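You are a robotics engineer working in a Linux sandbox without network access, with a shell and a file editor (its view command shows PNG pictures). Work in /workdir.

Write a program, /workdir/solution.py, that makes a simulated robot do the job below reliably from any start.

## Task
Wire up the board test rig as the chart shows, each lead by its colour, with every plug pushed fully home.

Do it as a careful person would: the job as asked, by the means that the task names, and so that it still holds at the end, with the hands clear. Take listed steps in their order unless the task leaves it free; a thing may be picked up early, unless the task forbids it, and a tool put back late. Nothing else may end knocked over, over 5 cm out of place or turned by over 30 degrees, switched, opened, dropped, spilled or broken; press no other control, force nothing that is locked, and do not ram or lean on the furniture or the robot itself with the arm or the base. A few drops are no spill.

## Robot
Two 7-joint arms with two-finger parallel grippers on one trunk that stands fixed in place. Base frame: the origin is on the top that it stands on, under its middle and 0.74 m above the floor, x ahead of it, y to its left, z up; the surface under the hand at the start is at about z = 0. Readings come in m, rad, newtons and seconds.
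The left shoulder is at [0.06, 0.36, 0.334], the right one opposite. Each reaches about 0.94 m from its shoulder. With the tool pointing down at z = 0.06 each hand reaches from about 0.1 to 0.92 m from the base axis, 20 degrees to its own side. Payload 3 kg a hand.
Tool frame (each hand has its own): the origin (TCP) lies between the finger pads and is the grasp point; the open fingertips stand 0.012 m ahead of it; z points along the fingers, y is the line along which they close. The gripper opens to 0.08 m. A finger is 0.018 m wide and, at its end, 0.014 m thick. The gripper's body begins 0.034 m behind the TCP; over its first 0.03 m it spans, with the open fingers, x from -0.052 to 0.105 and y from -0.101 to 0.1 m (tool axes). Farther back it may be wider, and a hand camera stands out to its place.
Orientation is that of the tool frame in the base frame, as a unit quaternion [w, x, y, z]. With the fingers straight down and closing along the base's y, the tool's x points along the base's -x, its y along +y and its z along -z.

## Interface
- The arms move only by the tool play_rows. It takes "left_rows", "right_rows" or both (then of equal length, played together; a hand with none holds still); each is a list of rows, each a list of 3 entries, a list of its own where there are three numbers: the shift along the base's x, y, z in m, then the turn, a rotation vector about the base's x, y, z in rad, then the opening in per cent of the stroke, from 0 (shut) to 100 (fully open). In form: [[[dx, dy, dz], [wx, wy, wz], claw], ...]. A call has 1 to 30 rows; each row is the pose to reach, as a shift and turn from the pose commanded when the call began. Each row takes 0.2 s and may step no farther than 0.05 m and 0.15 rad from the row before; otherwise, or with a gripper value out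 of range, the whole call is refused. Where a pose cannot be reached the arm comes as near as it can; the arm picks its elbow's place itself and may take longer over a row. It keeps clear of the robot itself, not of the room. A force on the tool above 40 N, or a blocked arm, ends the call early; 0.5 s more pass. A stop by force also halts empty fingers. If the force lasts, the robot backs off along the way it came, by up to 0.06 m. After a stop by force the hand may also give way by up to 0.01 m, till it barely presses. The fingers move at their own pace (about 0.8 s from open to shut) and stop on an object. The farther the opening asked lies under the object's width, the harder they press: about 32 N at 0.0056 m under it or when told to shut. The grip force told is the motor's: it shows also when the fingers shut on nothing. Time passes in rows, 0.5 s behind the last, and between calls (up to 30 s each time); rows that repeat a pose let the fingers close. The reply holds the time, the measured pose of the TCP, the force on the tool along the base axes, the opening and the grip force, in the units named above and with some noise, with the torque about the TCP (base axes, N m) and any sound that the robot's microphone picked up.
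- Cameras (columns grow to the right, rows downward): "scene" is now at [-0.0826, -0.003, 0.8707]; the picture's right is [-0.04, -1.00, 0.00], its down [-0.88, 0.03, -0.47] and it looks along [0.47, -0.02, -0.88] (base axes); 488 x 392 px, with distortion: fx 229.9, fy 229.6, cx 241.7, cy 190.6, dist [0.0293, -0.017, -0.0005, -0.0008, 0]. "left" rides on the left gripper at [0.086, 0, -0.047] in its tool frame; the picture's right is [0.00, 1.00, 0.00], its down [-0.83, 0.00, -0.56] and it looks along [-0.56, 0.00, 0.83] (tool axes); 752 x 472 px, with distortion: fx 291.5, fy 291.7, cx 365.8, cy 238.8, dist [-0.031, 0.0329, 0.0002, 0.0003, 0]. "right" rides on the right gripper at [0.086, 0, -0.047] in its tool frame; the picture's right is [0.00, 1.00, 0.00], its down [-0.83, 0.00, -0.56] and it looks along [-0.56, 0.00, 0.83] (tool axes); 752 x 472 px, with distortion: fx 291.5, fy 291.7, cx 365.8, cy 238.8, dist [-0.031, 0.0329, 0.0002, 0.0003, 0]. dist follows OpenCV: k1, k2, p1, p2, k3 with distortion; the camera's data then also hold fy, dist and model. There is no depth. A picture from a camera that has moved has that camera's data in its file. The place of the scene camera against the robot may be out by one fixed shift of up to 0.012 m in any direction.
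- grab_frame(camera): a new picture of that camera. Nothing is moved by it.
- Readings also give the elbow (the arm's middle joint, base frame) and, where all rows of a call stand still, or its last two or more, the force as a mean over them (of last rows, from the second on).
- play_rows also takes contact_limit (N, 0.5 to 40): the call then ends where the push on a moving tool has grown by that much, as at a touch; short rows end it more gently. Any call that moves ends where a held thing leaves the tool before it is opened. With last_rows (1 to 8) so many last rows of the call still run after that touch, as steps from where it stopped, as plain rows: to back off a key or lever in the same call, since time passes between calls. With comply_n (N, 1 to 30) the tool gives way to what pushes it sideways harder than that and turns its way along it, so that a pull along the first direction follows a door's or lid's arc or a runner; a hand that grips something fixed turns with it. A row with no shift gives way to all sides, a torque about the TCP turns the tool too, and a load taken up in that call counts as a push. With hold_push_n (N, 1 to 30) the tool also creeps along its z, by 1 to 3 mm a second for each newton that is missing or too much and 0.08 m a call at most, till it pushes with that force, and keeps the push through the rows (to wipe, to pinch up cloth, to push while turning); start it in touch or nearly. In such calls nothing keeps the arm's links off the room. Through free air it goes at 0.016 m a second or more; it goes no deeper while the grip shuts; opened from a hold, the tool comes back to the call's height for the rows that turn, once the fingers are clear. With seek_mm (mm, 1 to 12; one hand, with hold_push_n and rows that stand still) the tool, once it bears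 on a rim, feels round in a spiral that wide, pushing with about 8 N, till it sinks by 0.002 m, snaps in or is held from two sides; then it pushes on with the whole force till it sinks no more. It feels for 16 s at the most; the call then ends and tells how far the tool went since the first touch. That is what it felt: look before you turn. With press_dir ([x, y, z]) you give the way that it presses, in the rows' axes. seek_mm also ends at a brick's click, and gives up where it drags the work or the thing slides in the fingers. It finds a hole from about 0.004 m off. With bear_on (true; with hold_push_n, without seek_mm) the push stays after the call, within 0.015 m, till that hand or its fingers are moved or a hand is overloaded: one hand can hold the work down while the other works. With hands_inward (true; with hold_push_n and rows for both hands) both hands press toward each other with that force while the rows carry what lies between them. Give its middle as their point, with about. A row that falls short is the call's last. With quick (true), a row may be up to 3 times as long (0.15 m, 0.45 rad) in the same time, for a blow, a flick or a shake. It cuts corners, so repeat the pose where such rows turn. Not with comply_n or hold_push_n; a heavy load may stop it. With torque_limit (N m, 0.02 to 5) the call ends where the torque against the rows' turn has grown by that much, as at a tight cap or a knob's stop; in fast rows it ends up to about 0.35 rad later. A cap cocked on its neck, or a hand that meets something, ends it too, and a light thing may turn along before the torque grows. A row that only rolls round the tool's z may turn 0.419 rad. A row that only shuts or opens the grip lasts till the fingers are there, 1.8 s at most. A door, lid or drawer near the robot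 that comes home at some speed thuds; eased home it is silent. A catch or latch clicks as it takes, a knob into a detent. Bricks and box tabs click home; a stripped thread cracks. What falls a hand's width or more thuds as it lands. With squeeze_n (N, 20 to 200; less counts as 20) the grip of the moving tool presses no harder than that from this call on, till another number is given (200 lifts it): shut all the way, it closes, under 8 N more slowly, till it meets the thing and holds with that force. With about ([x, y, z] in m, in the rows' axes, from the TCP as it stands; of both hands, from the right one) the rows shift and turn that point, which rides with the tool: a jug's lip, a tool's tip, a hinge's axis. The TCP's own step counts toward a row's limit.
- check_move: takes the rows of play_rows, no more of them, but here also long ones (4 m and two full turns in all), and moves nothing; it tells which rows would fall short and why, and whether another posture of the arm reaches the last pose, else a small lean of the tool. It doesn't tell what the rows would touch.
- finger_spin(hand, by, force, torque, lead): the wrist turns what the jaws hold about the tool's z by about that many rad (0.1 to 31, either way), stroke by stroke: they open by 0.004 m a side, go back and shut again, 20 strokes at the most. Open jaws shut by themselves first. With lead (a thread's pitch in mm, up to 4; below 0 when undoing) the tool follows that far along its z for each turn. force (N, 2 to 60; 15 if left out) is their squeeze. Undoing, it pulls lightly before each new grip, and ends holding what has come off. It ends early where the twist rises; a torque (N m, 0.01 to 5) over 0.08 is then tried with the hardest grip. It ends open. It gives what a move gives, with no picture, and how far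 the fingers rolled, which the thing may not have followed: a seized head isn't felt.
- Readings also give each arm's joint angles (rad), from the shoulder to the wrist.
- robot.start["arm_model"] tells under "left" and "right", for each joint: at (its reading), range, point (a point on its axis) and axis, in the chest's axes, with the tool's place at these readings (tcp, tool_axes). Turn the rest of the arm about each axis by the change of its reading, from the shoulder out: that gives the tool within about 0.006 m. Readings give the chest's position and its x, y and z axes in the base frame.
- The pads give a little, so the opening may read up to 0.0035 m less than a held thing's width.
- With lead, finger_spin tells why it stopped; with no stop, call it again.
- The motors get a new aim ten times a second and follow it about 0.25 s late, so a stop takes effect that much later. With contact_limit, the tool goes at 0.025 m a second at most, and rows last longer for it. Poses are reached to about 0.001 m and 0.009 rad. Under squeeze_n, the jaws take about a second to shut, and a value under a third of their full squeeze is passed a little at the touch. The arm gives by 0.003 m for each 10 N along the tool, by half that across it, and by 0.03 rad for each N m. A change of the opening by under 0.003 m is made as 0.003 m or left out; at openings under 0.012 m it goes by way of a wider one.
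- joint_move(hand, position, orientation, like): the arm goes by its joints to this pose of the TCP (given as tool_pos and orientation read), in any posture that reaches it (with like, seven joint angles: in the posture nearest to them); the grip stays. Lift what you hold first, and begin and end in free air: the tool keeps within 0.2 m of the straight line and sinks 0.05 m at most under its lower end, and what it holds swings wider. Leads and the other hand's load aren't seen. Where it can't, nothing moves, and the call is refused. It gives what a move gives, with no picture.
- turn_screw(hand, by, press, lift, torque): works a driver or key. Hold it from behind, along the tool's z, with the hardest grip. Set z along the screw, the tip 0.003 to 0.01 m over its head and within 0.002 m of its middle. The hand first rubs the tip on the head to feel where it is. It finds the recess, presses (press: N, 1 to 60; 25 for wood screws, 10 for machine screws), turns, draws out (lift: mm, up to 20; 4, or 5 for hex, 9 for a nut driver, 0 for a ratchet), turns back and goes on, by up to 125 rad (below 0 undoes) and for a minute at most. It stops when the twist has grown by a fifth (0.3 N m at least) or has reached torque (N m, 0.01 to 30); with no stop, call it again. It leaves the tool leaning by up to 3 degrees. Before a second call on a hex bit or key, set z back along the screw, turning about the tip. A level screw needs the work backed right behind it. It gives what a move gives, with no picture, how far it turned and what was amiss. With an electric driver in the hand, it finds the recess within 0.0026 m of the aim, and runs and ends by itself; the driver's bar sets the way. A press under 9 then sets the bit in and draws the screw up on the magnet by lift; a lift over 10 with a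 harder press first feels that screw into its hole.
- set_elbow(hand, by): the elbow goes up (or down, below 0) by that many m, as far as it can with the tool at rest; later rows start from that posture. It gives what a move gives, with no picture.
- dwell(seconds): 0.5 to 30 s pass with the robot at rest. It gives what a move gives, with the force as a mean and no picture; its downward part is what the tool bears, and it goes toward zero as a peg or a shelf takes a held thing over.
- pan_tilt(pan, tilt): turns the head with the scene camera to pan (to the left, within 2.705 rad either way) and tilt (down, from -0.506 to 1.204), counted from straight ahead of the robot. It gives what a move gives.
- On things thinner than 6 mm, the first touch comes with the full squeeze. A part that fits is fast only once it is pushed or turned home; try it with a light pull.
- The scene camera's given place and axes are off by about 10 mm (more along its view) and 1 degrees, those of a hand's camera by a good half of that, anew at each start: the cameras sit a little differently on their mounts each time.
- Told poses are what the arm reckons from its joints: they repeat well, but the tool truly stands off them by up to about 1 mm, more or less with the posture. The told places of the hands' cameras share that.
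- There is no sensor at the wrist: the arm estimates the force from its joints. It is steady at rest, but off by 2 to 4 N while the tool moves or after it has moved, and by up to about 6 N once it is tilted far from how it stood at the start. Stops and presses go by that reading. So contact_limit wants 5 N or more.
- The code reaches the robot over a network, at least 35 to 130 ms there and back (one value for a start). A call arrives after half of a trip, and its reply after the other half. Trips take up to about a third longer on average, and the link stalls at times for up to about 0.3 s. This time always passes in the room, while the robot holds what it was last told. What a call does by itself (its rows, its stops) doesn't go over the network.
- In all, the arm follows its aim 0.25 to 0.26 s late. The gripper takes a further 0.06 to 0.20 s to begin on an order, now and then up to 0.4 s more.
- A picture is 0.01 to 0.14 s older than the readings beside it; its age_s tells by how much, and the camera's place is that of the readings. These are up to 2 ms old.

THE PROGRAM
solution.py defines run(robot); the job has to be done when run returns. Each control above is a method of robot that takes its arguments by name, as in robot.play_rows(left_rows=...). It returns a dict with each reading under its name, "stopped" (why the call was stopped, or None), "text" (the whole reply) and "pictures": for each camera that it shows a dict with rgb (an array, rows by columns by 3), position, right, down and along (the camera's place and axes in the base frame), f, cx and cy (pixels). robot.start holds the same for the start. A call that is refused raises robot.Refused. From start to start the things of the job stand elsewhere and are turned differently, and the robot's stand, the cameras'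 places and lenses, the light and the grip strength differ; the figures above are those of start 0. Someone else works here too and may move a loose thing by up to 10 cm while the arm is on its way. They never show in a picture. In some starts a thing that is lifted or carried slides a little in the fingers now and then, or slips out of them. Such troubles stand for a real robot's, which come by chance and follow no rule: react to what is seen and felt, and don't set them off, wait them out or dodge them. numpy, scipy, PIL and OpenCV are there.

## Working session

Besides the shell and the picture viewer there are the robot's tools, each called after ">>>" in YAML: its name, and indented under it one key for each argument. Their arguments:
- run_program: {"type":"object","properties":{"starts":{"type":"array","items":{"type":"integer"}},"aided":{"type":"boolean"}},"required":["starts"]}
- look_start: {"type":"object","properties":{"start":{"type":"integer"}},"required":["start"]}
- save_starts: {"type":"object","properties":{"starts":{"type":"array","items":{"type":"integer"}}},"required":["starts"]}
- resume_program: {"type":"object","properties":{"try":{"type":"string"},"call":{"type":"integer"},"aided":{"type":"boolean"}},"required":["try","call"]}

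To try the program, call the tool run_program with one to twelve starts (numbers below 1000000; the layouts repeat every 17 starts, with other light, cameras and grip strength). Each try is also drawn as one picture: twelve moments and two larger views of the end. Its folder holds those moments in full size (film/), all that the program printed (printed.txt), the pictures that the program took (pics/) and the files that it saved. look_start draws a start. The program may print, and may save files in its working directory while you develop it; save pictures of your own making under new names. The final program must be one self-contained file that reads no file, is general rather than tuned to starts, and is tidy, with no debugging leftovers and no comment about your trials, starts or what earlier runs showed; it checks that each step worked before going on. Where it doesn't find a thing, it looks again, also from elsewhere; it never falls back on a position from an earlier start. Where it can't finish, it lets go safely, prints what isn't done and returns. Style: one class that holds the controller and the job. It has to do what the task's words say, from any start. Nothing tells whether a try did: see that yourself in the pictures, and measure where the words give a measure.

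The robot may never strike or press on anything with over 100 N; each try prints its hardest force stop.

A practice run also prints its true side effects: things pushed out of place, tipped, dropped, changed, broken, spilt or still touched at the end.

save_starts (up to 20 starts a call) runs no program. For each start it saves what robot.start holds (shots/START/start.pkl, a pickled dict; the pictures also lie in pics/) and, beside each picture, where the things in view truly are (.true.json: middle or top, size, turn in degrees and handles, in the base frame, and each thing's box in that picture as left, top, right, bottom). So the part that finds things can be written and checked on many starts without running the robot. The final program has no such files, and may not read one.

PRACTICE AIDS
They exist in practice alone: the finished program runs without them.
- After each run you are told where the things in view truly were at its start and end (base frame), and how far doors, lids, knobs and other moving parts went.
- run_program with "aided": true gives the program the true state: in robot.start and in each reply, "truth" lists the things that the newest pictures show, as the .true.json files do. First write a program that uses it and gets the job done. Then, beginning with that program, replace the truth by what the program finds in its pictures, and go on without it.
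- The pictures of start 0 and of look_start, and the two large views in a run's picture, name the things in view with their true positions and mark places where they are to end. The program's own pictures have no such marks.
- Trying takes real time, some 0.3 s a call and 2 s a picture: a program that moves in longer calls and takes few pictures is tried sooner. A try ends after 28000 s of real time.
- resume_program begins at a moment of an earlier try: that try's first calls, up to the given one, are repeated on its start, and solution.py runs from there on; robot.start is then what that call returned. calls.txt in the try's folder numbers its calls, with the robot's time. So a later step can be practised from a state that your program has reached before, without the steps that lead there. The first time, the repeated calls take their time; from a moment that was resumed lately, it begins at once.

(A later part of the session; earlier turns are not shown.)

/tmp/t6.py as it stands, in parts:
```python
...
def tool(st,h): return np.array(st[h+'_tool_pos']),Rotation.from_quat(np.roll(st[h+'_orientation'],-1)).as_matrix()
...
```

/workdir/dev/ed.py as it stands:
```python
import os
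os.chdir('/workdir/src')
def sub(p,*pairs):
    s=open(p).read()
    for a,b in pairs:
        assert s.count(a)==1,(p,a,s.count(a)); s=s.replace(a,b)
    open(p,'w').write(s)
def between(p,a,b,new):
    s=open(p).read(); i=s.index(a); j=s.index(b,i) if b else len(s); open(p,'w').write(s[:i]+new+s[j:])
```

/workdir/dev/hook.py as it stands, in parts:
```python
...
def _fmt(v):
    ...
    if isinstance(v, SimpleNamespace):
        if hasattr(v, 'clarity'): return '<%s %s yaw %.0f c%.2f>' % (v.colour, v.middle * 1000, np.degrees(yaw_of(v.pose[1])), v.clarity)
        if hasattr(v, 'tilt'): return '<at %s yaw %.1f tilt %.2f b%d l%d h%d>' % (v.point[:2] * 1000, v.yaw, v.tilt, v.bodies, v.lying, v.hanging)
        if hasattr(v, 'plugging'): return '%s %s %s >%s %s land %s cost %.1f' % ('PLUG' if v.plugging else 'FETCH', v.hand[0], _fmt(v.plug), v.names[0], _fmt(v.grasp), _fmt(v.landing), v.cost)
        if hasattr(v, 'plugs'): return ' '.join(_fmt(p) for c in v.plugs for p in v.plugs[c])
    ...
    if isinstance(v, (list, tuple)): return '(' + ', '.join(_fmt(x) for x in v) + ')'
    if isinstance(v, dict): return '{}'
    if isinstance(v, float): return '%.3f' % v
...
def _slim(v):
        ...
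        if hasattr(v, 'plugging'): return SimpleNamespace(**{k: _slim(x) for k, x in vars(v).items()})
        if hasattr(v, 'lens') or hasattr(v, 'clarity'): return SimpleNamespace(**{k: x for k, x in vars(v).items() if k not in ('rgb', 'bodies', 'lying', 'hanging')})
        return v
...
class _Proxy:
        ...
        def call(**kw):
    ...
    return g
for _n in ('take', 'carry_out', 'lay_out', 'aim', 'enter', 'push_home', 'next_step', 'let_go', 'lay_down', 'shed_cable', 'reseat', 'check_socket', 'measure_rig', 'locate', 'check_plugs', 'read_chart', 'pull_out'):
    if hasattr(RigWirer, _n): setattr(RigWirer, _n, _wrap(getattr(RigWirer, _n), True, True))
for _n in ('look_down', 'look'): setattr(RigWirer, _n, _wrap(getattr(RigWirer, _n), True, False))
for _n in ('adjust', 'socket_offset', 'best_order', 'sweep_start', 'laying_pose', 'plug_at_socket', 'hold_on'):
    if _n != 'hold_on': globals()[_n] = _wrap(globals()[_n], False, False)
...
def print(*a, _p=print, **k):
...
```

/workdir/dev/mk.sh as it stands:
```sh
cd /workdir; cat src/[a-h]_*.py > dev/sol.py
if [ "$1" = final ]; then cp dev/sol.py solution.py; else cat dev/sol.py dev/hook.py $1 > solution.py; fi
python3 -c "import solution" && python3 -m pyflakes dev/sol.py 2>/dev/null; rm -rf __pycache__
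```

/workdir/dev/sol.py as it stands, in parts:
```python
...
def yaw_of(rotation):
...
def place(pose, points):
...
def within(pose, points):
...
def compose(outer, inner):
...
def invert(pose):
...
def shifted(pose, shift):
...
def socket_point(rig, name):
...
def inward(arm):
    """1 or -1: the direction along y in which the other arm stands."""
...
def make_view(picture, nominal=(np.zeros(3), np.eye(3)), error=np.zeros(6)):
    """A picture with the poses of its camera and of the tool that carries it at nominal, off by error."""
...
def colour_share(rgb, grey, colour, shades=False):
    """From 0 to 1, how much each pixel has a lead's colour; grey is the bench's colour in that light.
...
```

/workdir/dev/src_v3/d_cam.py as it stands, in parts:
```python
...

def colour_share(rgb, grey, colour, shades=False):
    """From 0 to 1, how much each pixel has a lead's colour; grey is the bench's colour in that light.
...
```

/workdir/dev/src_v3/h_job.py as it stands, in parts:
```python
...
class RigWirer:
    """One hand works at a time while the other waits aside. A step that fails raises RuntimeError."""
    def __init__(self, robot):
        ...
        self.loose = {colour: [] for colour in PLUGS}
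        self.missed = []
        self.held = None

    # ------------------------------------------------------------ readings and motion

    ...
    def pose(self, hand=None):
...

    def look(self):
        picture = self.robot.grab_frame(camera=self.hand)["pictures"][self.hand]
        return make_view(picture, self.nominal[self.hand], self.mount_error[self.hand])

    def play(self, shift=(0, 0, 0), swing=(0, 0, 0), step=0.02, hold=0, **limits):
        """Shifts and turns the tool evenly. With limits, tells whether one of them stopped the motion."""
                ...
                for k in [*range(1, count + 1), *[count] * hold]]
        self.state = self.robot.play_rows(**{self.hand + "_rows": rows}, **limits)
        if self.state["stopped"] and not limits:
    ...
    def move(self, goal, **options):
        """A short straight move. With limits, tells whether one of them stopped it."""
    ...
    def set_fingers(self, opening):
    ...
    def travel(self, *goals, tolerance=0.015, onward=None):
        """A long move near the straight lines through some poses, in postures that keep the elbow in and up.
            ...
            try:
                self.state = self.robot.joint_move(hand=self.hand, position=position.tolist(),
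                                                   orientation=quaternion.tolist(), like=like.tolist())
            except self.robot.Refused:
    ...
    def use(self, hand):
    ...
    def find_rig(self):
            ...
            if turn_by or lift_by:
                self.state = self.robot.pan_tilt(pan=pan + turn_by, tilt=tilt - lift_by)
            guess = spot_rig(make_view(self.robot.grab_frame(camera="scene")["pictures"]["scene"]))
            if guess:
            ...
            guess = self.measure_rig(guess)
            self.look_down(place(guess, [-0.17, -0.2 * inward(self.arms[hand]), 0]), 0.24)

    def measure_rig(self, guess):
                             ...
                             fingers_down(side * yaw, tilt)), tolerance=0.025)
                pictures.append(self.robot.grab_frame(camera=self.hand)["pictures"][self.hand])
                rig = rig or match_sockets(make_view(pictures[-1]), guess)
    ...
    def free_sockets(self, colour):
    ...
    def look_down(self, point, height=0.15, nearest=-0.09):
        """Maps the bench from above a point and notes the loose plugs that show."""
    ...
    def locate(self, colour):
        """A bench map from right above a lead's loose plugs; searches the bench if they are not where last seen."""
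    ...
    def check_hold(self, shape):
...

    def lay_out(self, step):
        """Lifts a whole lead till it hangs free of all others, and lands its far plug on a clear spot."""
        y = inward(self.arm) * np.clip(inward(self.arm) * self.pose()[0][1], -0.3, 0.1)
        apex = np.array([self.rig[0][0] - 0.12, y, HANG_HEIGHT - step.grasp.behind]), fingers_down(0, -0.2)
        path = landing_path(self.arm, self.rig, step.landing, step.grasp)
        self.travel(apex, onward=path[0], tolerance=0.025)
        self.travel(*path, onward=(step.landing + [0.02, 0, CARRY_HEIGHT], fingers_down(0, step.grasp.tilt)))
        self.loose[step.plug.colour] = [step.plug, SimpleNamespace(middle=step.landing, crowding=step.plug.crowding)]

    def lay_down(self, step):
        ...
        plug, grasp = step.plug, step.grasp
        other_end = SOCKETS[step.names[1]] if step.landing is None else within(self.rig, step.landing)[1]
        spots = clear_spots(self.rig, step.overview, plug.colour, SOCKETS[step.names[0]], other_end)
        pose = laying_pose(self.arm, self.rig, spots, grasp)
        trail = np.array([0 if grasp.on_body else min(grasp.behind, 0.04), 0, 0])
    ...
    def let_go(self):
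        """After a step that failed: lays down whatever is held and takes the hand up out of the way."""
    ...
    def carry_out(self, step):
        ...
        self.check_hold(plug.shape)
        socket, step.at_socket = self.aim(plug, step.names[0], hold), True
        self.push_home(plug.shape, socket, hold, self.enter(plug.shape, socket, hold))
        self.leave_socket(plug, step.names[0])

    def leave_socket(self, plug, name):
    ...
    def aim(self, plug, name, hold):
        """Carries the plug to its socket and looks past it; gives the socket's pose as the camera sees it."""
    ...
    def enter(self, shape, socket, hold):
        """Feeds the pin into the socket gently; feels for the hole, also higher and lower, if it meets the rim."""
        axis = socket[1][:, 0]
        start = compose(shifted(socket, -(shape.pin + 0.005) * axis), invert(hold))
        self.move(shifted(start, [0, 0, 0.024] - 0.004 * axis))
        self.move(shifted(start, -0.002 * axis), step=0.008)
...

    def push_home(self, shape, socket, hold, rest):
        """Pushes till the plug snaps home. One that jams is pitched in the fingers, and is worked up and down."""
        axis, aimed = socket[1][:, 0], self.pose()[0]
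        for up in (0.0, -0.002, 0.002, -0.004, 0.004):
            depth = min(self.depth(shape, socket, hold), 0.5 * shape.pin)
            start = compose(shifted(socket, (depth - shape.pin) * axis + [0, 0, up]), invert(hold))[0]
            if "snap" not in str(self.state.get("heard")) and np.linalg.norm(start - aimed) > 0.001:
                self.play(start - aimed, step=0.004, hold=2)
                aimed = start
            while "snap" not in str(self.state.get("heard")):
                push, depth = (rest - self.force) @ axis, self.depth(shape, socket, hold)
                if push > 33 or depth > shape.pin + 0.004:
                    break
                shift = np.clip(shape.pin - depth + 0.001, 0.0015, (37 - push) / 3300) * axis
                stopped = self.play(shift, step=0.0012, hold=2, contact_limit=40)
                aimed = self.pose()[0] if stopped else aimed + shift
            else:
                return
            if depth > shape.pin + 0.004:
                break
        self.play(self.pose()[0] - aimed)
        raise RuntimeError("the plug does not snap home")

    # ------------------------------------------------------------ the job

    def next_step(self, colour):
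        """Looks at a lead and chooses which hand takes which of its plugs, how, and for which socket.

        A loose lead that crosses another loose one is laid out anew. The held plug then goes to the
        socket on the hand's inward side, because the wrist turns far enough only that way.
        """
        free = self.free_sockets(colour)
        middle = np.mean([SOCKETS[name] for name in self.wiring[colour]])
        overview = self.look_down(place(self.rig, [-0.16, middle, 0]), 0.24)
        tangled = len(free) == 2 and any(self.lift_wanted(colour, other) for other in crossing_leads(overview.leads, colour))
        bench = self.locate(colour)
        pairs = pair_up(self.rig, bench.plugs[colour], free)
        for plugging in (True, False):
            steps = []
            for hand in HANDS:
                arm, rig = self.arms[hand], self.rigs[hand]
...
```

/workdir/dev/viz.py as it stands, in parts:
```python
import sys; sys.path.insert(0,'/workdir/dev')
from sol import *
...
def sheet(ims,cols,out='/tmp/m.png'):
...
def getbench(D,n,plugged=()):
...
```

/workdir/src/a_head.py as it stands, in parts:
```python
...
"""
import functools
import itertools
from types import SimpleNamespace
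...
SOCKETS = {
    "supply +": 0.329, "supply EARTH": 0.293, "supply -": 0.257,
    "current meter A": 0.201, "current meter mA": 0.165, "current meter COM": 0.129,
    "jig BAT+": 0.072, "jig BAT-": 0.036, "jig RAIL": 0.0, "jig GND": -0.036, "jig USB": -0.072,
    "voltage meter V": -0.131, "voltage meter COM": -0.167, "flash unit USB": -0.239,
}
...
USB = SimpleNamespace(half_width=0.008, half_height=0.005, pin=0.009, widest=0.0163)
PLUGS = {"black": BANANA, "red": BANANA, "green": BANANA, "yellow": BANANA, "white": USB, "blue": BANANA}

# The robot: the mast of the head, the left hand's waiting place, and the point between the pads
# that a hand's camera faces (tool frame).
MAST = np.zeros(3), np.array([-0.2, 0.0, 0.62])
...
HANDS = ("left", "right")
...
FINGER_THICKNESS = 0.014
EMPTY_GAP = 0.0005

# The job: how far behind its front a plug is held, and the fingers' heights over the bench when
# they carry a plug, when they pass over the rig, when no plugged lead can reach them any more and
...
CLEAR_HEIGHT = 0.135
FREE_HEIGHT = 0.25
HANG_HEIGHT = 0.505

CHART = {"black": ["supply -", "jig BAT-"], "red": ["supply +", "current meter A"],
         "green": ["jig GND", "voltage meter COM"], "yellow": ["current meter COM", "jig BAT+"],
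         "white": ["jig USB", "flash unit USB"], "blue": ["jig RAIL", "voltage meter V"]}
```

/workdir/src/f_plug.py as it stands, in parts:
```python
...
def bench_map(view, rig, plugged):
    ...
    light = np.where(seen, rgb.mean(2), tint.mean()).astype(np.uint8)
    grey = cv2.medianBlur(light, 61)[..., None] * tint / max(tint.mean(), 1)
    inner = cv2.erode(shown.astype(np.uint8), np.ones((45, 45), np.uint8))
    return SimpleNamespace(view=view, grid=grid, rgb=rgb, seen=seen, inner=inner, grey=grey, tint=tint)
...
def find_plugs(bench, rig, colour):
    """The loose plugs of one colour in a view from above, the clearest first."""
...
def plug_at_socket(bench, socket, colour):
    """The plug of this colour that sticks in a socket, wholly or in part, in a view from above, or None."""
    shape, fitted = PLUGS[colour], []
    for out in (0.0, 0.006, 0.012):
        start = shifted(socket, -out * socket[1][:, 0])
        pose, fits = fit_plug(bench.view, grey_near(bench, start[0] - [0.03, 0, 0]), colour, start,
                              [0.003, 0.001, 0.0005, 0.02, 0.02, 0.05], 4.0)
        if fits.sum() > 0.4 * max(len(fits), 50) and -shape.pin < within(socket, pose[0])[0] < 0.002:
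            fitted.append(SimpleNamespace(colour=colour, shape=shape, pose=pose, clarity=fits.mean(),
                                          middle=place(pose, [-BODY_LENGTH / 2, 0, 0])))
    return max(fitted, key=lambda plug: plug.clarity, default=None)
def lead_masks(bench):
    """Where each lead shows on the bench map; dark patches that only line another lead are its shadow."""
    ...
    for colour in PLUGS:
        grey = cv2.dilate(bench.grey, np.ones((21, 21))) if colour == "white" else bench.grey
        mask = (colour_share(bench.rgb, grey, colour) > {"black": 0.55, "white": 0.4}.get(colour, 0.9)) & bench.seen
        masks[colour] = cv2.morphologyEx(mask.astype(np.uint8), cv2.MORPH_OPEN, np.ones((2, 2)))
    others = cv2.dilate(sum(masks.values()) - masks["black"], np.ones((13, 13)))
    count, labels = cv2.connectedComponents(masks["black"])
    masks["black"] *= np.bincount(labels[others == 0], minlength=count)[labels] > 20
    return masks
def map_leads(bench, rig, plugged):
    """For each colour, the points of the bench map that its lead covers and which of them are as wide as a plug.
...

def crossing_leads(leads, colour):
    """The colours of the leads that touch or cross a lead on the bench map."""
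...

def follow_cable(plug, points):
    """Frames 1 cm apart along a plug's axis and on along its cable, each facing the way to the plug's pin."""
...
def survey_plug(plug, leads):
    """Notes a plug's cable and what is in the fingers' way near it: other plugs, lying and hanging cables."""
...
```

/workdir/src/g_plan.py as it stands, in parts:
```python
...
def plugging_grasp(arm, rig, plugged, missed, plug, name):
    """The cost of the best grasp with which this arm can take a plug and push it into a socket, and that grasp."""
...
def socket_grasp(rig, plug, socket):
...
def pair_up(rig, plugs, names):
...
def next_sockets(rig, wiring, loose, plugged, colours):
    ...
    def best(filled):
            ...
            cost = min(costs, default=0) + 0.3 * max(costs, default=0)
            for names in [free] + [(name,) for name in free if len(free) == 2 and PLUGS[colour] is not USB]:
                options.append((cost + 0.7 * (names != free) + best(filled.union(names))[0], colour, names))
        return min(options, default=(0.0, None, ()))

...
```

```bash
cd /workdir; python3 - <<'E'
import sys; sys.path.insert(0,'/workdir/dev')
from ed import *
sub('a_head.py',('import functools\n','import contextlib\nimport functools\n'))
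sub('g_plan.py',("""            for names in [free] + [(name,) for name in free if len(free) == 2 and PLUGS[colour] is not USB]:
                options.append((cost + 0.7 * (names != free) + best(filled.union(names))[0], colour, names))
""","""            options.append((cost + best(filled.union(free))[0], colour, free))
            if len(free) == 2 and plugs and PLUGS[colour] is not USB:
                farther = max(free, key=lambda name: abs(SOCKETS[name] - within(rig, loose[colour][0].middle)[1]))
                options.append((cost + 0.7 + best(filled | {farther})[0], colour, (farther,)))
"""))
sub('f_plug.py',("""        if fits.sum() > 0.4 * max(len(fits), 50) and -shape.pin < within(socket, pose[0])[0] < 0.002:
            fitted.append(SimpleNamespace(colour=colour, shape=shape, pose=pose, clarity=fits.mean(),
""","""        out = -within(socket, pose[0])[0]
        if fits.sum() > 0.4 * max(len(fits), 50) and -0.003 < out < shape.pin:
            fitted.append(SimpleNamespace(colour=colour, shape=shape, pose=pose, clarity=fits.mean(), out=out, bench=bench,
"""),("    for out in (0.0, 0.006, 0.012):\n        start = shifted(socket, -out * socket[1][:, 0])","    for back in (0.0, 0.006, 0.012):\n        start = shifted(socket, -back * socket[1][:, 0])"))
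sub('h_job.py',
("""        self.missed = []
        self.held = None

""","""        self.crossed = set()
        self.missed = []
        self.held = None
        self.heard = {"snap": 0, "pop": 0}

"""),
("""    def look(self):
        picture = self.robot.grab_frame(camera=self.hand)["pictures"][self.hand]
        return make_view(picture, self.nominal[self.hand], self.mount_error[self.hand])
""","""    def call(self, control, **arguments):
        \"\"\"Calls one of the robot's controls, and listens for plugs that snap in or pop out.\"\"\"
        reply = control(**arguments)
        for sound in self.heard:
            self.heard[sound] += str(reply.get("heard")).count(sound)
        return reply

    def picture(self, camera):
        return self.call(self.robot.grab_frame, camera=camera)["pictures"][camera]

    def look(self):
        return make_view(self.picture(self.hand), self.nominal[self.hand], self.mount_error[self.hand])
"""),
('self.robot.play_rows(**{self.hand + "_rows": rows}, **limits)','self.call(self.robot.play_rows, **{self.hand + "_rows": rows}, **limits)'),
("""self.robot.joint_move(hand=self.hand, position=position.tolist(),
                                                   orientation""","""self.call(self.robot.joint_move, hand=self.hand, position=position.tolist(),
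                                       orientation"""),
('self.robot.pan_tilt(pan=','self.call(self.robot.pan_tilt, pan='),
('make_view(self.robot.grab_frame(camera="scene")["pictures"]["scene"])','make_view(self.picture("scene"))'),
('pictures.append(self.robot.grab_frame(camera=self.hand)["pictures"][self.hand])','pictures.append(self.picture(self.hand))'),
("""            self.look_down(place(guess, [-0.17, -0.2 * inward(self.arms[hand]), 0]), 0.24)
""","""            for aside in (0.0, -0.2 * inward(self.arms[hand])):
                self.crossed |= crossings(self.look_down(place(guess, [-0.19, aside, 0]), 0.24).leads)
"""),
("""    def lay_out(self, step):
        \"\"\"Lifts a whole lead till it hangs free of all others, and lands its far plug on a clear spot.\"\"\"
""","""    def lay_out(self, step):
        \"\"\"Lifts a whole lead till it hangs free of all others, and lands its far plug on a clear spot.\"\"\"
        colour = step.plug.colour
"""),
("""        self.travel(*path, onward=""","""        self.crossed = {pair for pair in self.crossed if colour not in pair}
        self.travel(*path, onward="""),
("self.loose[step.plug.colour] = [step.plug,","self.loose[colour] = [step.plug,"),
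("""        other_end = SOCKETS[step.names[1]] if step.landing is None else within(self.rig, step.landing)[1]
        spots = clear_spots(self.rig, step.overview, plug.colour, SOCKETS[step.names[0]], other_end)
""","""        other_end = step.goals[1] if step.landing is None else within(self.rig, step.landing)[1]
        spots = clear_spots(self.rig, step.overview, plug.colour, step.goals[0], other_end)
"""),
("self.aim(plug, step.names[0], hold), True","self.aim(plug, step.name, hold), True"),
("self.leave_socket(plug, step.names[0])","self.leave_socket(plug, step.name)"),
("""        axis = socket[1][:, 0]
        start = compose(shifted(socket, -(shape.pin + 0.005) * axis), invert(hold))
""","""        axis, self.heard["snap"] = socket[1][:, 0], 0
        start = compose(shifted(socket, -(shape.pin + 0.005) * axis), invert(hold))
"""),
)
between('h_job.py','    def push_home',None,'''    def push_home(self, shape, socket, hold, rest):
        """Pushes till the plug snaps home, giving way to side forces. One that jams is worked up and down."""
        axis = socket[1][:, 0]
        for lift in (0, 8, -8, 14, -14):
            for _ in range(7):
                load, depth = self.force - rest, self.depth(shape, socket, hold)
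                push = -load @ axis
                if self.heard["snap"]:
                    return
                if push > 32 or depth > shape.pin + 0.004:
                    break
                ahead = np.clip(shape.pin - depth + 0.001, 0.0015, (36 - push) * GIVE)
                self.play(ahead * axis + (load + push * axis - [0, 0, lift]) * GIVE, step=0.0012, hold=2, contact_limit=40)
            self.play((self.force - rest) * GIVE, step=0.004, hold=2, contact_limit=40)
            if depth > shape.pin + 0.004:
                break
        if not self.heard["snap"]:
            raise RuntimeError("the plug does not snap home")

    # ------------------------------------------------------------ choosing the next step

    def hooked(self, colour):
        """Whether a loose lead may be hooked into another, and so far from its sockets that both would be taut."""
        goal = np.mean([SOCKETS[name] for name in self.wiring[colour]])
        for other in self.wiring:
            ends = [SOCKETS[name] for name in self.wiring[other] if name in self.plugged]
            ends += [within(self.rig, plug.middle)[1] for plug in self.loose[other]]
            if frozenset((colour, other)) in self.crossed and ends and abs(np.mean(ends) - goal) > 0.17:
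                return len(self.free_sockets(colour)) == 2
        return False

    def next_step(self, colour, wanted):
        """Looks at a lead and chooses which hand takes which of its plugs, how, and for which wanted socket.

        With no socket wanted, the plug is only laid beside the other one. A lead that may be hooked into
        another is laid out anew. The held plug then goes to the socket on the hand's inward side, because
        the wrist turns far enough only that way.
        """
        free = self.free_sockets(colour)
        goals = {name: SOCKETS[name] if name in wanted or name in self.plugged else waiting_place(name, partner)
                 for name, partner in itertools.permutations(self.wiring[colour])}
        overview = self.look_down(place(self.rig, [-0.16, np.mean(list(goals.values())), 0]), 0.24)
        bench, hooked = self.locate(colour), self.hooked(colour)
        plugs = bench.plugs[colour]
        for plugging in (True, False) if wanted else (False,):
            steps = []
            for hand in HANDS:
                arm, rig = self.arms[hand], self.rigs[hand]
                names = [max(free, key=lambda name: inward(arm) * SOCKETS[name])]
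                pairs = itertools.product(plugs, names) if hooked else pair_up(rig, plugs, free)
                for rank, (plug, name) in enumerate(pairs):
                    scene = arm, rig, self.plugged, self.missed, plug
                    cost, grasp = plugging_grasp(*scene, name) if plugging else fetching_grasp(*scene)
                    if grasp is None or plugging and name not in wanted:
                        continue
                    ends = [goals[end] for end in sorted(goals, key=name.__ne__)]
                    extra, landing = landing_spot(arm, rig, overview, colour, ends, grasp) if hooked else (1.5 * rank, None)
                    steps.append(SimpleNamespace(
                        cost=cost + extra - 2 * plug.clarity + (hand != self.hand), hand=hand, plug=plug, grasp=grasp,
                        name=name, goals=ends, plugging=plugging, landing=landing, bench=bench, overview=overview,
                        at_socket=False))
            if any(step.cost < np.inf for step in steps):
                return min(steps, key=lambda step: step.cost)
        raise LookupError("a plug lies where no hand can take it")

    # ------------------------------------------------------------ checking the sockets

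    def plug_in(self, colour, name):
        """Looks at a socket from above; gives the plug of this colour that sticks in it, or None."""
        for aside in (0.0, 0.03, -0.03):
            bench = self.look_down(place(self.rig, [0, SOCKETS[name] + aside, 0]), 0.15, nearest=-0.03)
            plug = plug_at_socket(bench, (socket_point(self.rig, name), self.rig[1]), colour)
            if plug and (plug.out < OUT_LIMIT or aside):
                return plug
        return None

    def reseat(self, colour, name):
        """Pushes a plug home that sticks in its socket only in part, if there is one."""
        plug = self.plug_in(colour, name)
        if plug is None:
            return
        socket = socket_point(self.rig, name), self.rig[1]
        grasp = socket_grasp(self.rig, plug, socket)
        self.travel((np.r_[grasp.tool[0][:2], CLEAR_HEIGHT], grasp.tool[1]), onward=grasp.tool)
        self.opening[self.hand] = grasp.opening
        self.move(shifted(grasp.tool, [0, 0, 0.03]), hold=2)
        if self.move(grasp.tool, step=0.003, contact_limit=7):
            raise RuntimeError("something lies under the hand")
        self.set_fingers(0.0)
        self.check_hold(plug.shape)
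        self.held = SimpleNamespace(plug=plug, grasp=grasp, landing=None, overview=plug.bench,
                                    goals=[SOCKETS[end] for end in sorted(self.wiring[colour], key=name.__ne__)])
        self.heard["snap"] = 0
        self.push_home(plug.shape, socket, compose(invert(self.pose()), plug.pose), self.force)
        self.leave_socket(plug, name)

    def inspect(self):
        """Looks at every plug that was put in, and sees to those that are missing or stand out.

        For each pop that was heard, the plug that stands out farthest counts among these.
        """
        out = {}
        for name in sorted(self.plugged, key=lambda name: inward(self.arm) * SOCKETS[name]):
            plug = self.plug_in(self.plugged[name], name)
            out[name] = plug.out if plug else np.inf
        faulty = [name for rank, name in enumerate(sorted(out, key=out.get, reverse=True))
                  if out[name] > OUT_LIMIT or rank < self.heard["pop"]]
        for name in faulty:
            self.attempt(self.reseat, self.plugged.pop(name), name)
        self.heard["pop"] = 0
        if faulty:
            raise RuntimeError(f"the plug was not home in {', '.join(faulty)}")

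    # ------------------------------------------------------------ the job

    def attempt(self, action, *arguments):
        """Does something and tells whether it worked; if not, says why and frees the hand."""
        try:
            action(*arguments)
            return True
        except (RuntimeError, self.robot.Refused) as trouble:
            print(f"Trouble: {trouble}")
        for _ in range(2):
            with contextlib.suppress(RuntimeError, self.robot.Refused):
                self.let_go()
                break
        return False

    def advance(self, colour, wanted):
        step = self.next_step(colour, wanted)
        if not wanted and abs(within(self.rig, step.plug.middle)[1] - step.goals[0]) < 0.03:
            return
        self.use(step.hand)
        if not self.attempt(self.carry_out, step) and step.at_socket and step.name not in self.plugged:
            self.reseat(colour, step.name)

    def connect(self, colour, names):
        """Plugs a lead into the named sockets, and lays a plug that is left over beside the other one."""
        attempts, self.missed = 0, []
        while wanted := [name for name in names if name not in self.plugged]:
            if attempts == 6:
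                raise LookupError("its plug cannot be brought home")
            count = len(self.plugged)
            self.attempt(self.advance, colour, wanted)
            attempts = 0 if len(self.plugged) > count else attempts + 1
        if self.free_sockets(colour):
            self.attempt(self.advance, colour, [])

    def wire_up(self):
        """Connects lead after lead, till all have had their turn or a plug is heard to pop out."""
        waiting = set()
        while not self.heard["pop"]:
            colours = [colour for colour in self.wiring if self.free_sockets(colour) and colour not in waiting]
            if not colours:
                return
            colour, names = next_sockets(self.rig, self.wiring, self.loose, self.plugged, colours)
            try:
                self.connect(colour, names)
            except LookupError as trouble:
                print(f"The {colour} lead has to wait: {trouble}")
                waiting.add(colour)

    def run(self):
        self.wiring = CHART
        if any(self.attempt(self.find_rig) for _ in range(3)):
            for _ in range(5):
                self.wire_up()
                if self.attempt(self.inspect) and not any(map(self.free_sockets, self.wiring)):
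                    break
        self.attempt(self.park)
        for colour in self.wiring:
            for name in self.free_sockets(colour):
                print(f"Not done: the {colour} lead is not in the socket {name}.")


def run(robot):
    RigWirer(robot).run()
''')
sub('a_head.py',("EMPTY_GAP = 0.0005\n","EMPTY_GAP = 0.0005\nGIVE = 0.0003  # how far an arm yields to a force, in m for each N\n"),
 ("HANG_HEIGHT = 0.505\n","HANG_HEIGHT = 0.505\nOUT_LIMIT = 0.004  # a plug that seems to stand farther out of its socket is not home\n"))
between('f_plug.py','def crossing_leads','def follow_cable','''def crossings(leads):
    """The pairs of leads that cross on the bench map: they touch, and each reaches into the other's loop."""
    def reaches_into(points, loop):
        hull = cv2.convexHull(loop[:, :2].astype(np.float32) * 1000)
        return sum(cv2.pointPolygonTest(hull, (1000 * x, 1000 * y), True) > 3 for x, y, _ in points) > 5

    pairs = set()
    for colours in itertools.combinations([colour for colour, lead in leads.items() if len(lead.points) > 300], 2):
        first, second = (leads[colour].points for colour in colours)
        touching = np.isfinite(cKDTree(first).query(second, distance_upper_bound=0.0025)[0]).sum() > 5
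        if touching and reaches_into(first, second) and reaches_into(second, first):
            pairs.add(frozenset(colours))
    return pairs


''')
import os; os.chdir('/workdir/dev')
sub('hook.py',("'best_order'","'next_sockets', 'crossings'"),("'check_socket', ","'inspect', "),("v.names[0]","v.name"),
 ("    if isinstance(v, dict): return '{}'","    if isinstance(v, set): return str([tuple(x) for x in v])\n    if isinstance(v, dict): return '{}'"),
 ("c%.2f>' % (v.colour, v.middle * 1000, np.degrees(yaw_of(v.pose[1])), v.clarity)","c%.2f%s>' % (v.colour, v.middle * 1000, np.degrees(yaw_of(v.pose[1])), v.clarity, ' out %.1f' % (v.out * 1000) if hasattr(v, 'out') else '')"),
 ("('rgb', 'bodies',","('rgb', 'bench', 'bodies',"))
E
sh dev/mk.sh; cat dev/ev.py; cat > dev/t31.py <<'E'
import sys; sys.path.insert(0,'/workdir/dev')
from viz import *
import time
seen=set()
for r in sorted(glob.glob('/workdir/runs/0[01]*_*'),reverse=True):
    k=int(r.split('start')[1])%17
    if k in seen: continue
    try:
        D=load(os.path.basename(r)); looks=[l for l in D['log'] if l['f']=='look_down'][:2]
        if len(looks)<2: continue
        loose={c:[] for c in PLUGS}; cr=set()
        for l in looks:
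            b,rig=getbench(D,l['n']); leads=map_leads(b,rig,{}); cr|=crossings(leads)
            for c in PLUGS:
                f=find_plugs(b,rig,c)[:2]
                for p in f: survey_plug(p,leads)
                loose[c]=(f+[o for o in loose[c] if all(np.linalg.norm(o.middle-p.middle)>0.03 for p in f)])[:2]
    except Exception as e: print(r,repr(e)); continue
    seen.add(k); print(k,[tuple(p) for p in cr],' '.join(c[:3]+str([(round(within(rig,p.middle)[0]*100),round(within(rig,p.middle)[1]*100)) for p in loose[c]]).replace(' ','') for c in PLUGS))
    plugged={}; seq=[]; t=time.time()
    while len(plugged)<12:
        c,names=next_sockets(rig,CHART,loose,plugged,[c for c in CHART if any(n not in plugged for n in CHART[c])])
        for n in names: plugged[n]=c
        free=[n for n in CHART[c] if n not in plugged]
        loose[c]=[SimpleNamespace(middle=place(rig,[-0.1,waiting_place(free[0],names[0]),0]),crowding={})] if free else []
        seq.append(c+('' if len(names)==2 else '>'+names[0].split()[-1]))
    print('    ',seq,'%.1fs'%(time.time()-t))
E
python3 dev/t31.py
```

```text
import sys,re
for run in sys.argv[1:]:
    print('==',run); last=''; n=0; out=[]
    for l in open(f'/workdir/runs/{run}/notes.txt'):
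        m=re.match(r'   #(\d+) ',l)
        if m: n=int(m.group(1))
        l=re.sub(r'\s+',' ',l.strip())
        if l.startswith('> carry_out'):
            g=re.match(r'> carry_out \((\w+) (\w) <(\w+) \[ ?(\S+) (\S+) \S+ ?\] yaw (\S+) c(\S+)> >(.*?) <at \[ ?(\S+) .*?\] yaw (\S+) tilt (\S+) (.*)> land (.*) cost (\S+)\)',l).groups()
            land='' if g[12]=='None' else 'L%.0f,%.0f'%tuple(float(x) for x in g[12].strip('[] ').split()[:2])
            out.append(f"#{n} {'' if g[0]=='PLUG' else 'FETCH '}{g[1]} {g[2]} {float(g[3]):.0f},{float(g[4]):.0f} y{g[5]} c{float(g[6]):.1f} >{g[7].split()[-1]} {'@%.0f '%float(g[8]) if g[0]!='PLUG' else ''}s{g[9]} {g[11].replace('b0 ','').replace('l0 ','').replace('h0','')} {land}")
        elif l.startswith('!!'):
            msg=l.split(' ',2)[2]
            if msg!=last: out.append(f'   #{n} {l[:110].replace("RuntimeError","")}')
            last=msg; continue
        elif l.startswith(('> shed','> reseat','> pull_out')) or 'REFUSED' in l: out.append(f'   #{n} {l[:50]}')
        elif 'clock:' in l or ('STOP' in l and re.search('sank|felt|seek|spiral',l)): out.append(f'   #{n} seek')
        elif 'STOP' in l and 'changed by' not in l: out.append(f'   #{n} '+l[l.find('STOP'):][:100])
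        elif ' pop' in l: out.append(f'   #{n} POP')
        elif l.startswith('PRINT The'): out.append('   '+l[:70])
        elif 'thud' in l: out.append(f'   #{n} thud')
        last=''
    import os
    if os.environ.get('Q'): out=[o for i,o in enumerate(out) if 'seek' not in o and (o[0]!='#' or 'FETCH' in o or ' L' in o or any(x[0]!='#' and 'seek' not in x for x in __import__('itertools').takewhile(lambda x:x[0]!='#',out[i+1:])))]
    print('\n'.join(out))
3 [('green', 'yellow')] bla[(-8,32),(-6,28)] red[(-12,15),(-12,19)] gre[(-11,10),(-9,6)] yel[(-3,-3),(-5,-6)] whi[(-13,-9),(-14,-13)] blu[(-2,-29),(-4,-25)]
     ['green>COM', 'black', 'red', 'yellow', 'green>GND', 'white', 'blue'] 0.1s
2 [('red', 'black')] bla[(-17,19),(-17,15)] red[(-6,17),(-7,21)] gre[(-5,8),(-7,11)] yel[(-7,-4),(-8,-8)] whi[(-7,-15),(-8,-19)] blu[(-6,-30),(-7,-26)]
     ['red', 'yellow>COM', 'white', 'green', 'yellow>BAT+', 'black', 'blue'] 0.1s
14 [('black', 'green')] bla[(-16,29),(-14,26)] red[(-4,15),(-5,19)] gre[(-13,6),(-11,9)] yel[(-8,-3),(-6,1)] whi[(-9,-9),(-10,-13)] blu[(-5,-20),(-6,-24)]
     ['red', 'yellow>COM', 'white', 'blue', 'green', 'yellow>BAT+', 'black'] 0.1s
12 [('blue', 'white'), ('green', 'yellow')] bla[(-6,30),(-8,27)] red[(-3,16),(-4,20)] gre[(-7,4),(-8,8)] yel[(-7,-7),(-5,-3)] whi[(-8,-11),(-8,-16)] blu[(-6,-21),(-8,-24)]
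     ['red', 'yellow>COM', 'white', 'blue', 'green', 'yellow>BAT+', 'black'] 0.1s
1 [] bla[(-14,31),(-13,27)] red[(-14,8),(-15,12)] gre[(-5,9),(-4,5)] yel[(-4,-6),(-6,-2)] whi[(-4,-15),(-3,-11)] blu[(-13,-28),(-12,-24)]
     ['yellow>COM', 'white', 'green', 'red', 'yellow>BAT+', 'black', 'blue'] 0.1s
5 [] bla[(-8,30),(-10,26)] red[(-13,16),(-14,20)] gre[(-5,13),(-6,17)] yel[(-4,4),(-6,8)] whi[(-5,-16),(-4,-12)] blu[(-9,-29),(-10,-25)]
     ['white', 'green', 'red', 'yellow', 'black', 'blue'] 0.1s
16 [] bla[(-15,29),(-12,25)] red[(-9,15),(-11,19)] gre[(-10,7),(-12,10)] yel[(-4,0),(-3,-4)] whi[(-9,-13),(-10,-17)] blu[(-3,-23),(-4,-27)]
     ['red', 'yellow>COM', 'blue', 'white', 'green', 'yellow>BAT+', 'black'] 0.1s
8 [('green', 'yellow')] bla[(-8,30),(-7,26)] red[(-13,14),(-16,17)] gre[(-5,9),(-5,5)] yel[(-11,-1),(-12,3)] whi[(-8,-16),(-9,-20)] blu[(-1,-34),(0,-30)]
     ['white', 'green', 'red', 'yellow', 'black', 'blue'] 0.1s
0 [('green', 'yellow')] bla[(-6,31),(-4,35)] red[(-9,23),(-6,20)] gre[(-12,4),(-14,7)] yel[(-11,-5),(-10,-2)] whi[(-5,-10),(-4,-14)] blu[(-11,-24),(-14,-21)]
     ['yellow', 'white', 'green', 'black', 'blue', 'red'] 0.1s
```

```bash
cd /workdir; cat > dev/t32.py <<'E'
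import sys; sys.path.insert(0,'/workdir/dev')
from viz import *
ims=[]
COL=dict(black=(90,90,90),red=(255,0,0),green=(0,255,0),yellow=(255,255,0),white=(255,255,255),blue=(0,80,255))
for a in sys.argv[1:]:
    r,k=a.split(':'); D=load(r); l=[l for l in D['log'] if l['f']=='look_down'][int(k)]
    b,rig=getbench(D,l['n']); m=lead_masks(b); im=np.zeros_like(b.rgb)
    for c in m: im[m[c]>0]=COL[c]
    print(a,crossings(map_leads(b,rig,{})))
    ims+= [np.clip(b.rgb*1.2,0,255).astype(np.uint8),im]
sheet(ims,2)
E
python3 dev/t32.py 015_start14:0 015_start1:1 013_start8:0
```

```text
015_start14:0 {frozenset({'green', 'black'})}
015_start1:1 set()
013_start8:0 set()
```

View /tmp/m.png

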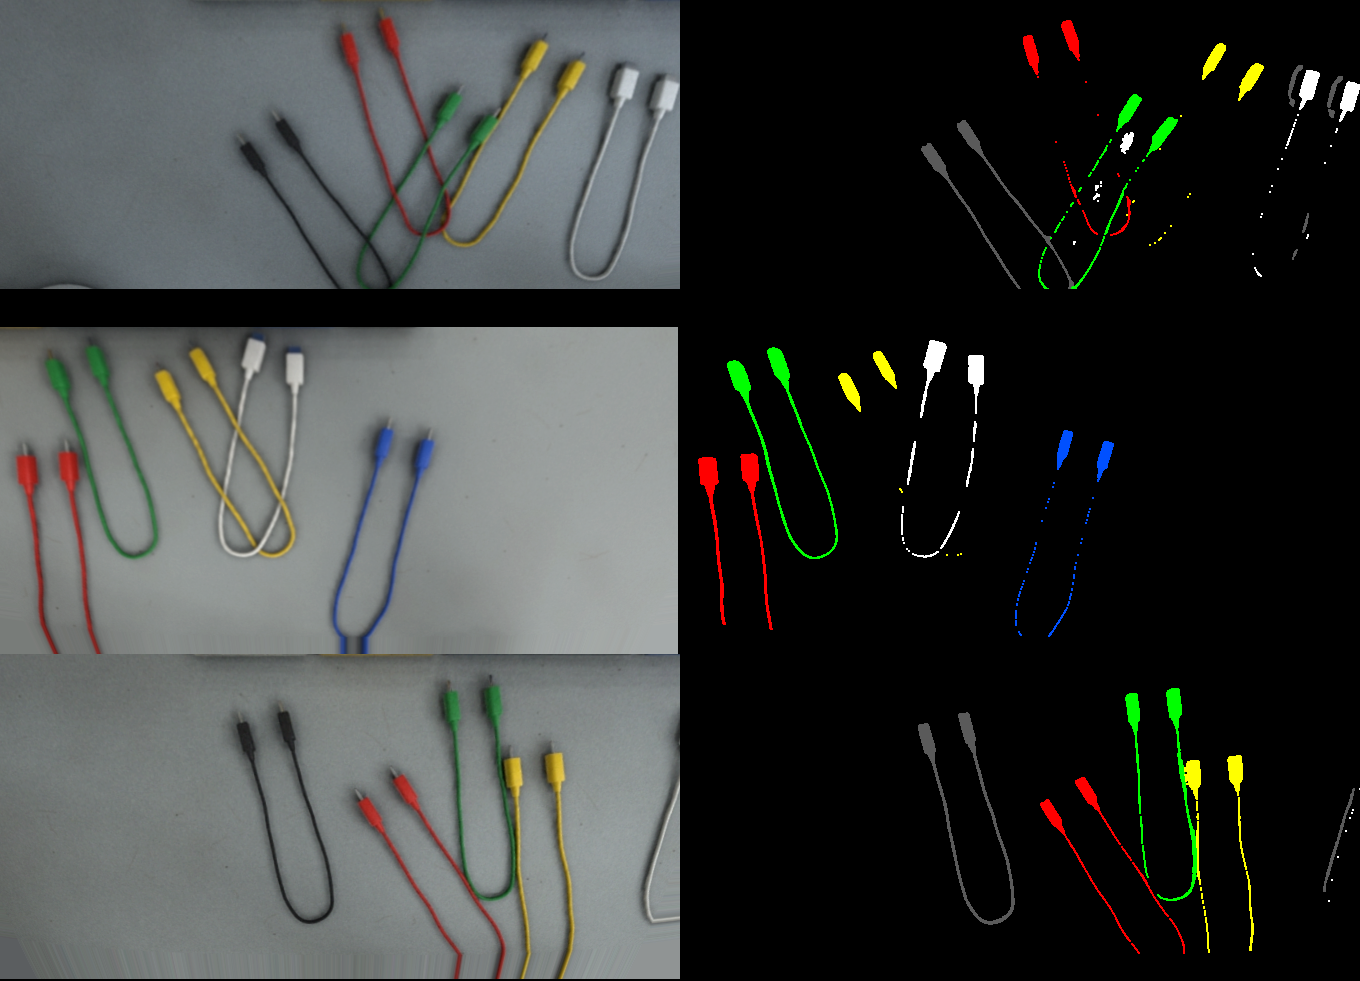

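```bash
cd /workdir; python3 - <<'E'
import sys; sys.path.insert(0,'/workdir/dev')
from ed import *
sub('f_plug.py',("""        grey = cv2.dilate(bench.grey, np.ones((21, 21))) if colour == "white" else bench.grey
        mask = (colour_share(bench.rgb, grey, colour) > {"black": 0.55, "white": 0.4}.get(colour, 0.9)) & bench.seen
        masks[colour] = cv2.morphologyEx(mask.astype(np.uint8), cv2.MORPH_OPEN, np.ones((2, 2)))
""","""        grey = cv2.dilate(bench.grey, np.ones((21, 21))) if colour == "white" else bench.grey
        share = colour_share(bench.rgb, grey, colour)
        least, most = {"black": (0.35, 0.55), "white": (0.15, 0.4)}.get(colour, (0.15, 0.9))
        mask = (share > np.clip(0.6 * cv2.dilate(share, np.ones((7, 7))) ** 2 * most / 0.6, least, most)) & bench.seen
        masks[colour] = cv2.morphologyEx(mask.astype(np.uint8), cv2.MORPH_OPEN, np.ones((2, 2)))
""".replace("0.6 * cv2.dilate(share, np.ones((7, 7))) ** 2 * most / 0.6","most * cv2.dilate(share, np.ones((7, 7))) ** 2 * 1.0").replace(" * 1.0","")),
("""    grey = cv2.medianBlur(light, 61)[..., None] * tint / max(tint.mean(), 1)
""","""    rough = cv2.dilate(cv2.medianBlur(light, 61), np.ones((21, 21)))
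    bare = np.ptp(rgb / tint, axis=2) < 0.2
    grey = cv2.medianBlur(np.where(bare, light, rough), 61)[..., None] * tint / max(tint.mean(), 1)
"""))
E
sh dev/mk.sh; python3 dev/t32.py 015_start14:0 015_start1:1 015_start12:1 
```

```text
015_start14:0 {frozenset({'black', 'green'})}
015_start1:1 set()
015_start12:1 {frozenset({'blue', 'white'}), frozenset({'yellow', 'green'})}
```

View /tmp/m.png

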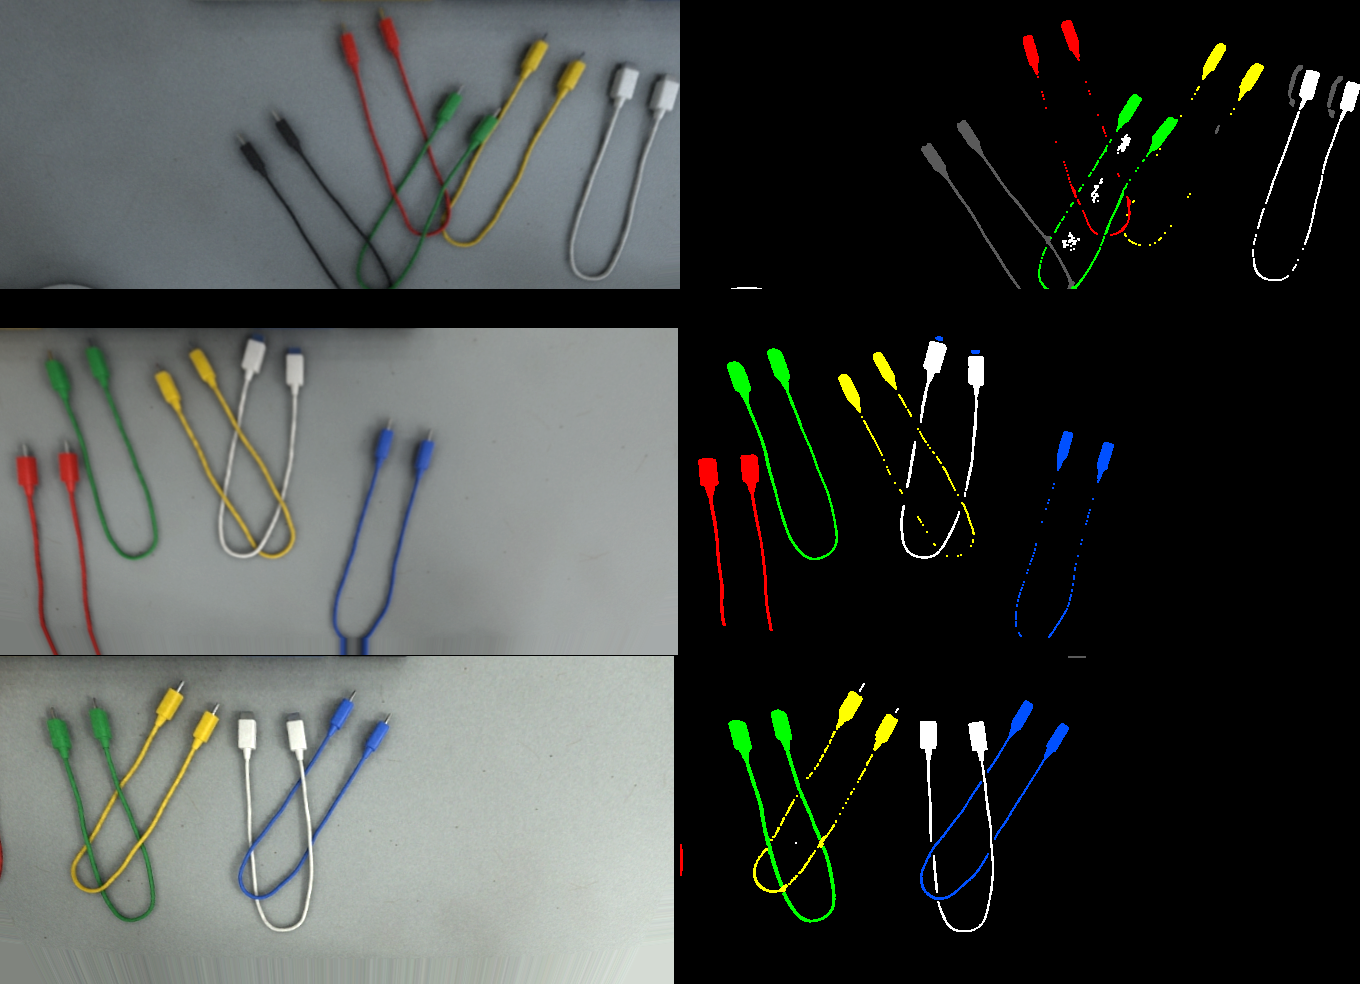

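```bash
cd /workdir; python3 - <<'E'
import sys; sys.path.insert(0,'/workdir/dev')
from ed import *
between('d_cam.py','def colour_share',None,'''def colour_score(rgb, grey, colour):
    """How far each pixel differs toward a lead's colour from grey, the bench's colour in that light."""
    r, g, b = np.moveaxis(np.log((rgb + 4.0) / (grey + 4.0)), -1, 0)
    if colour == "black":
        return -np.maximum(np.maximum(r, g), b)
    if colour == "white":
        return np.minimum(np.minimum(r, g), b)
    if colour == "yellow":
        return np.minimum(r, g) - b
    own, first, second = {"red": (r, g, b), "green": (g, r, b), "blue": (b, r, g)}[colour]
    return own - np.maximum(first, second)


def colour_share(rgb, grey, colour, shades=False):
    """From 0 to 1, how much each pixel has a lead's colour.

    With shades, black and white get a longer scale, on which a plug's edge shows against its shadow.
    """
    scale = SHADE_SCALES[colour] if shades and colour in SHADE_SCALES else COLOUR_SCALES[colour]
    return np.interp(colour_score(rgb, grey, colour), scale, (0, 1)).astype(np.float32)
''')
sub('a_head.py',("\n# The robot:","""
# The colour scores at which a pixel begins to have a lead's colour, and has it wholly.
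COLOUR_SCALES = {"black": (0.4, 0.8), "red": (0.3, 0.9), "green": (0.12, 0.42), "yellow": (0.35, 0.95),
                 "white": (0.05, 0.35), "blue": (0.18, 0.56)}
SHADE_SCALES = {"black": (0.2, 1.2), "white": (-0.3, 0.4)}

# The robot:"""))
between('f_plug.py',"        share = colour_share(bench.rgb, grey, colour)\n        least","        masks[colour] =",'''        score = colour_score(bench.rgb, grey, colour)
        least, most = np.interp((0.25, 1.0), (0, 1), COLOUR_SCALES[colour])
        mask = (score > np.clip(0.6 * cv2.dilate(score, np.ones((7, 7))), least, most)) & bench.seen
''')
E
sh dev/mk.sh; python3 dev/t32.py 015_start14:0 015_start1:1 015_start2:0 
```

```text
015_start14:0 {frozenset({'yellow', 'red'}), frozenset({'black', 'green'})}
015_start1:1 set()
015_start2:0 {frozenset({'black', 'red'})}
```

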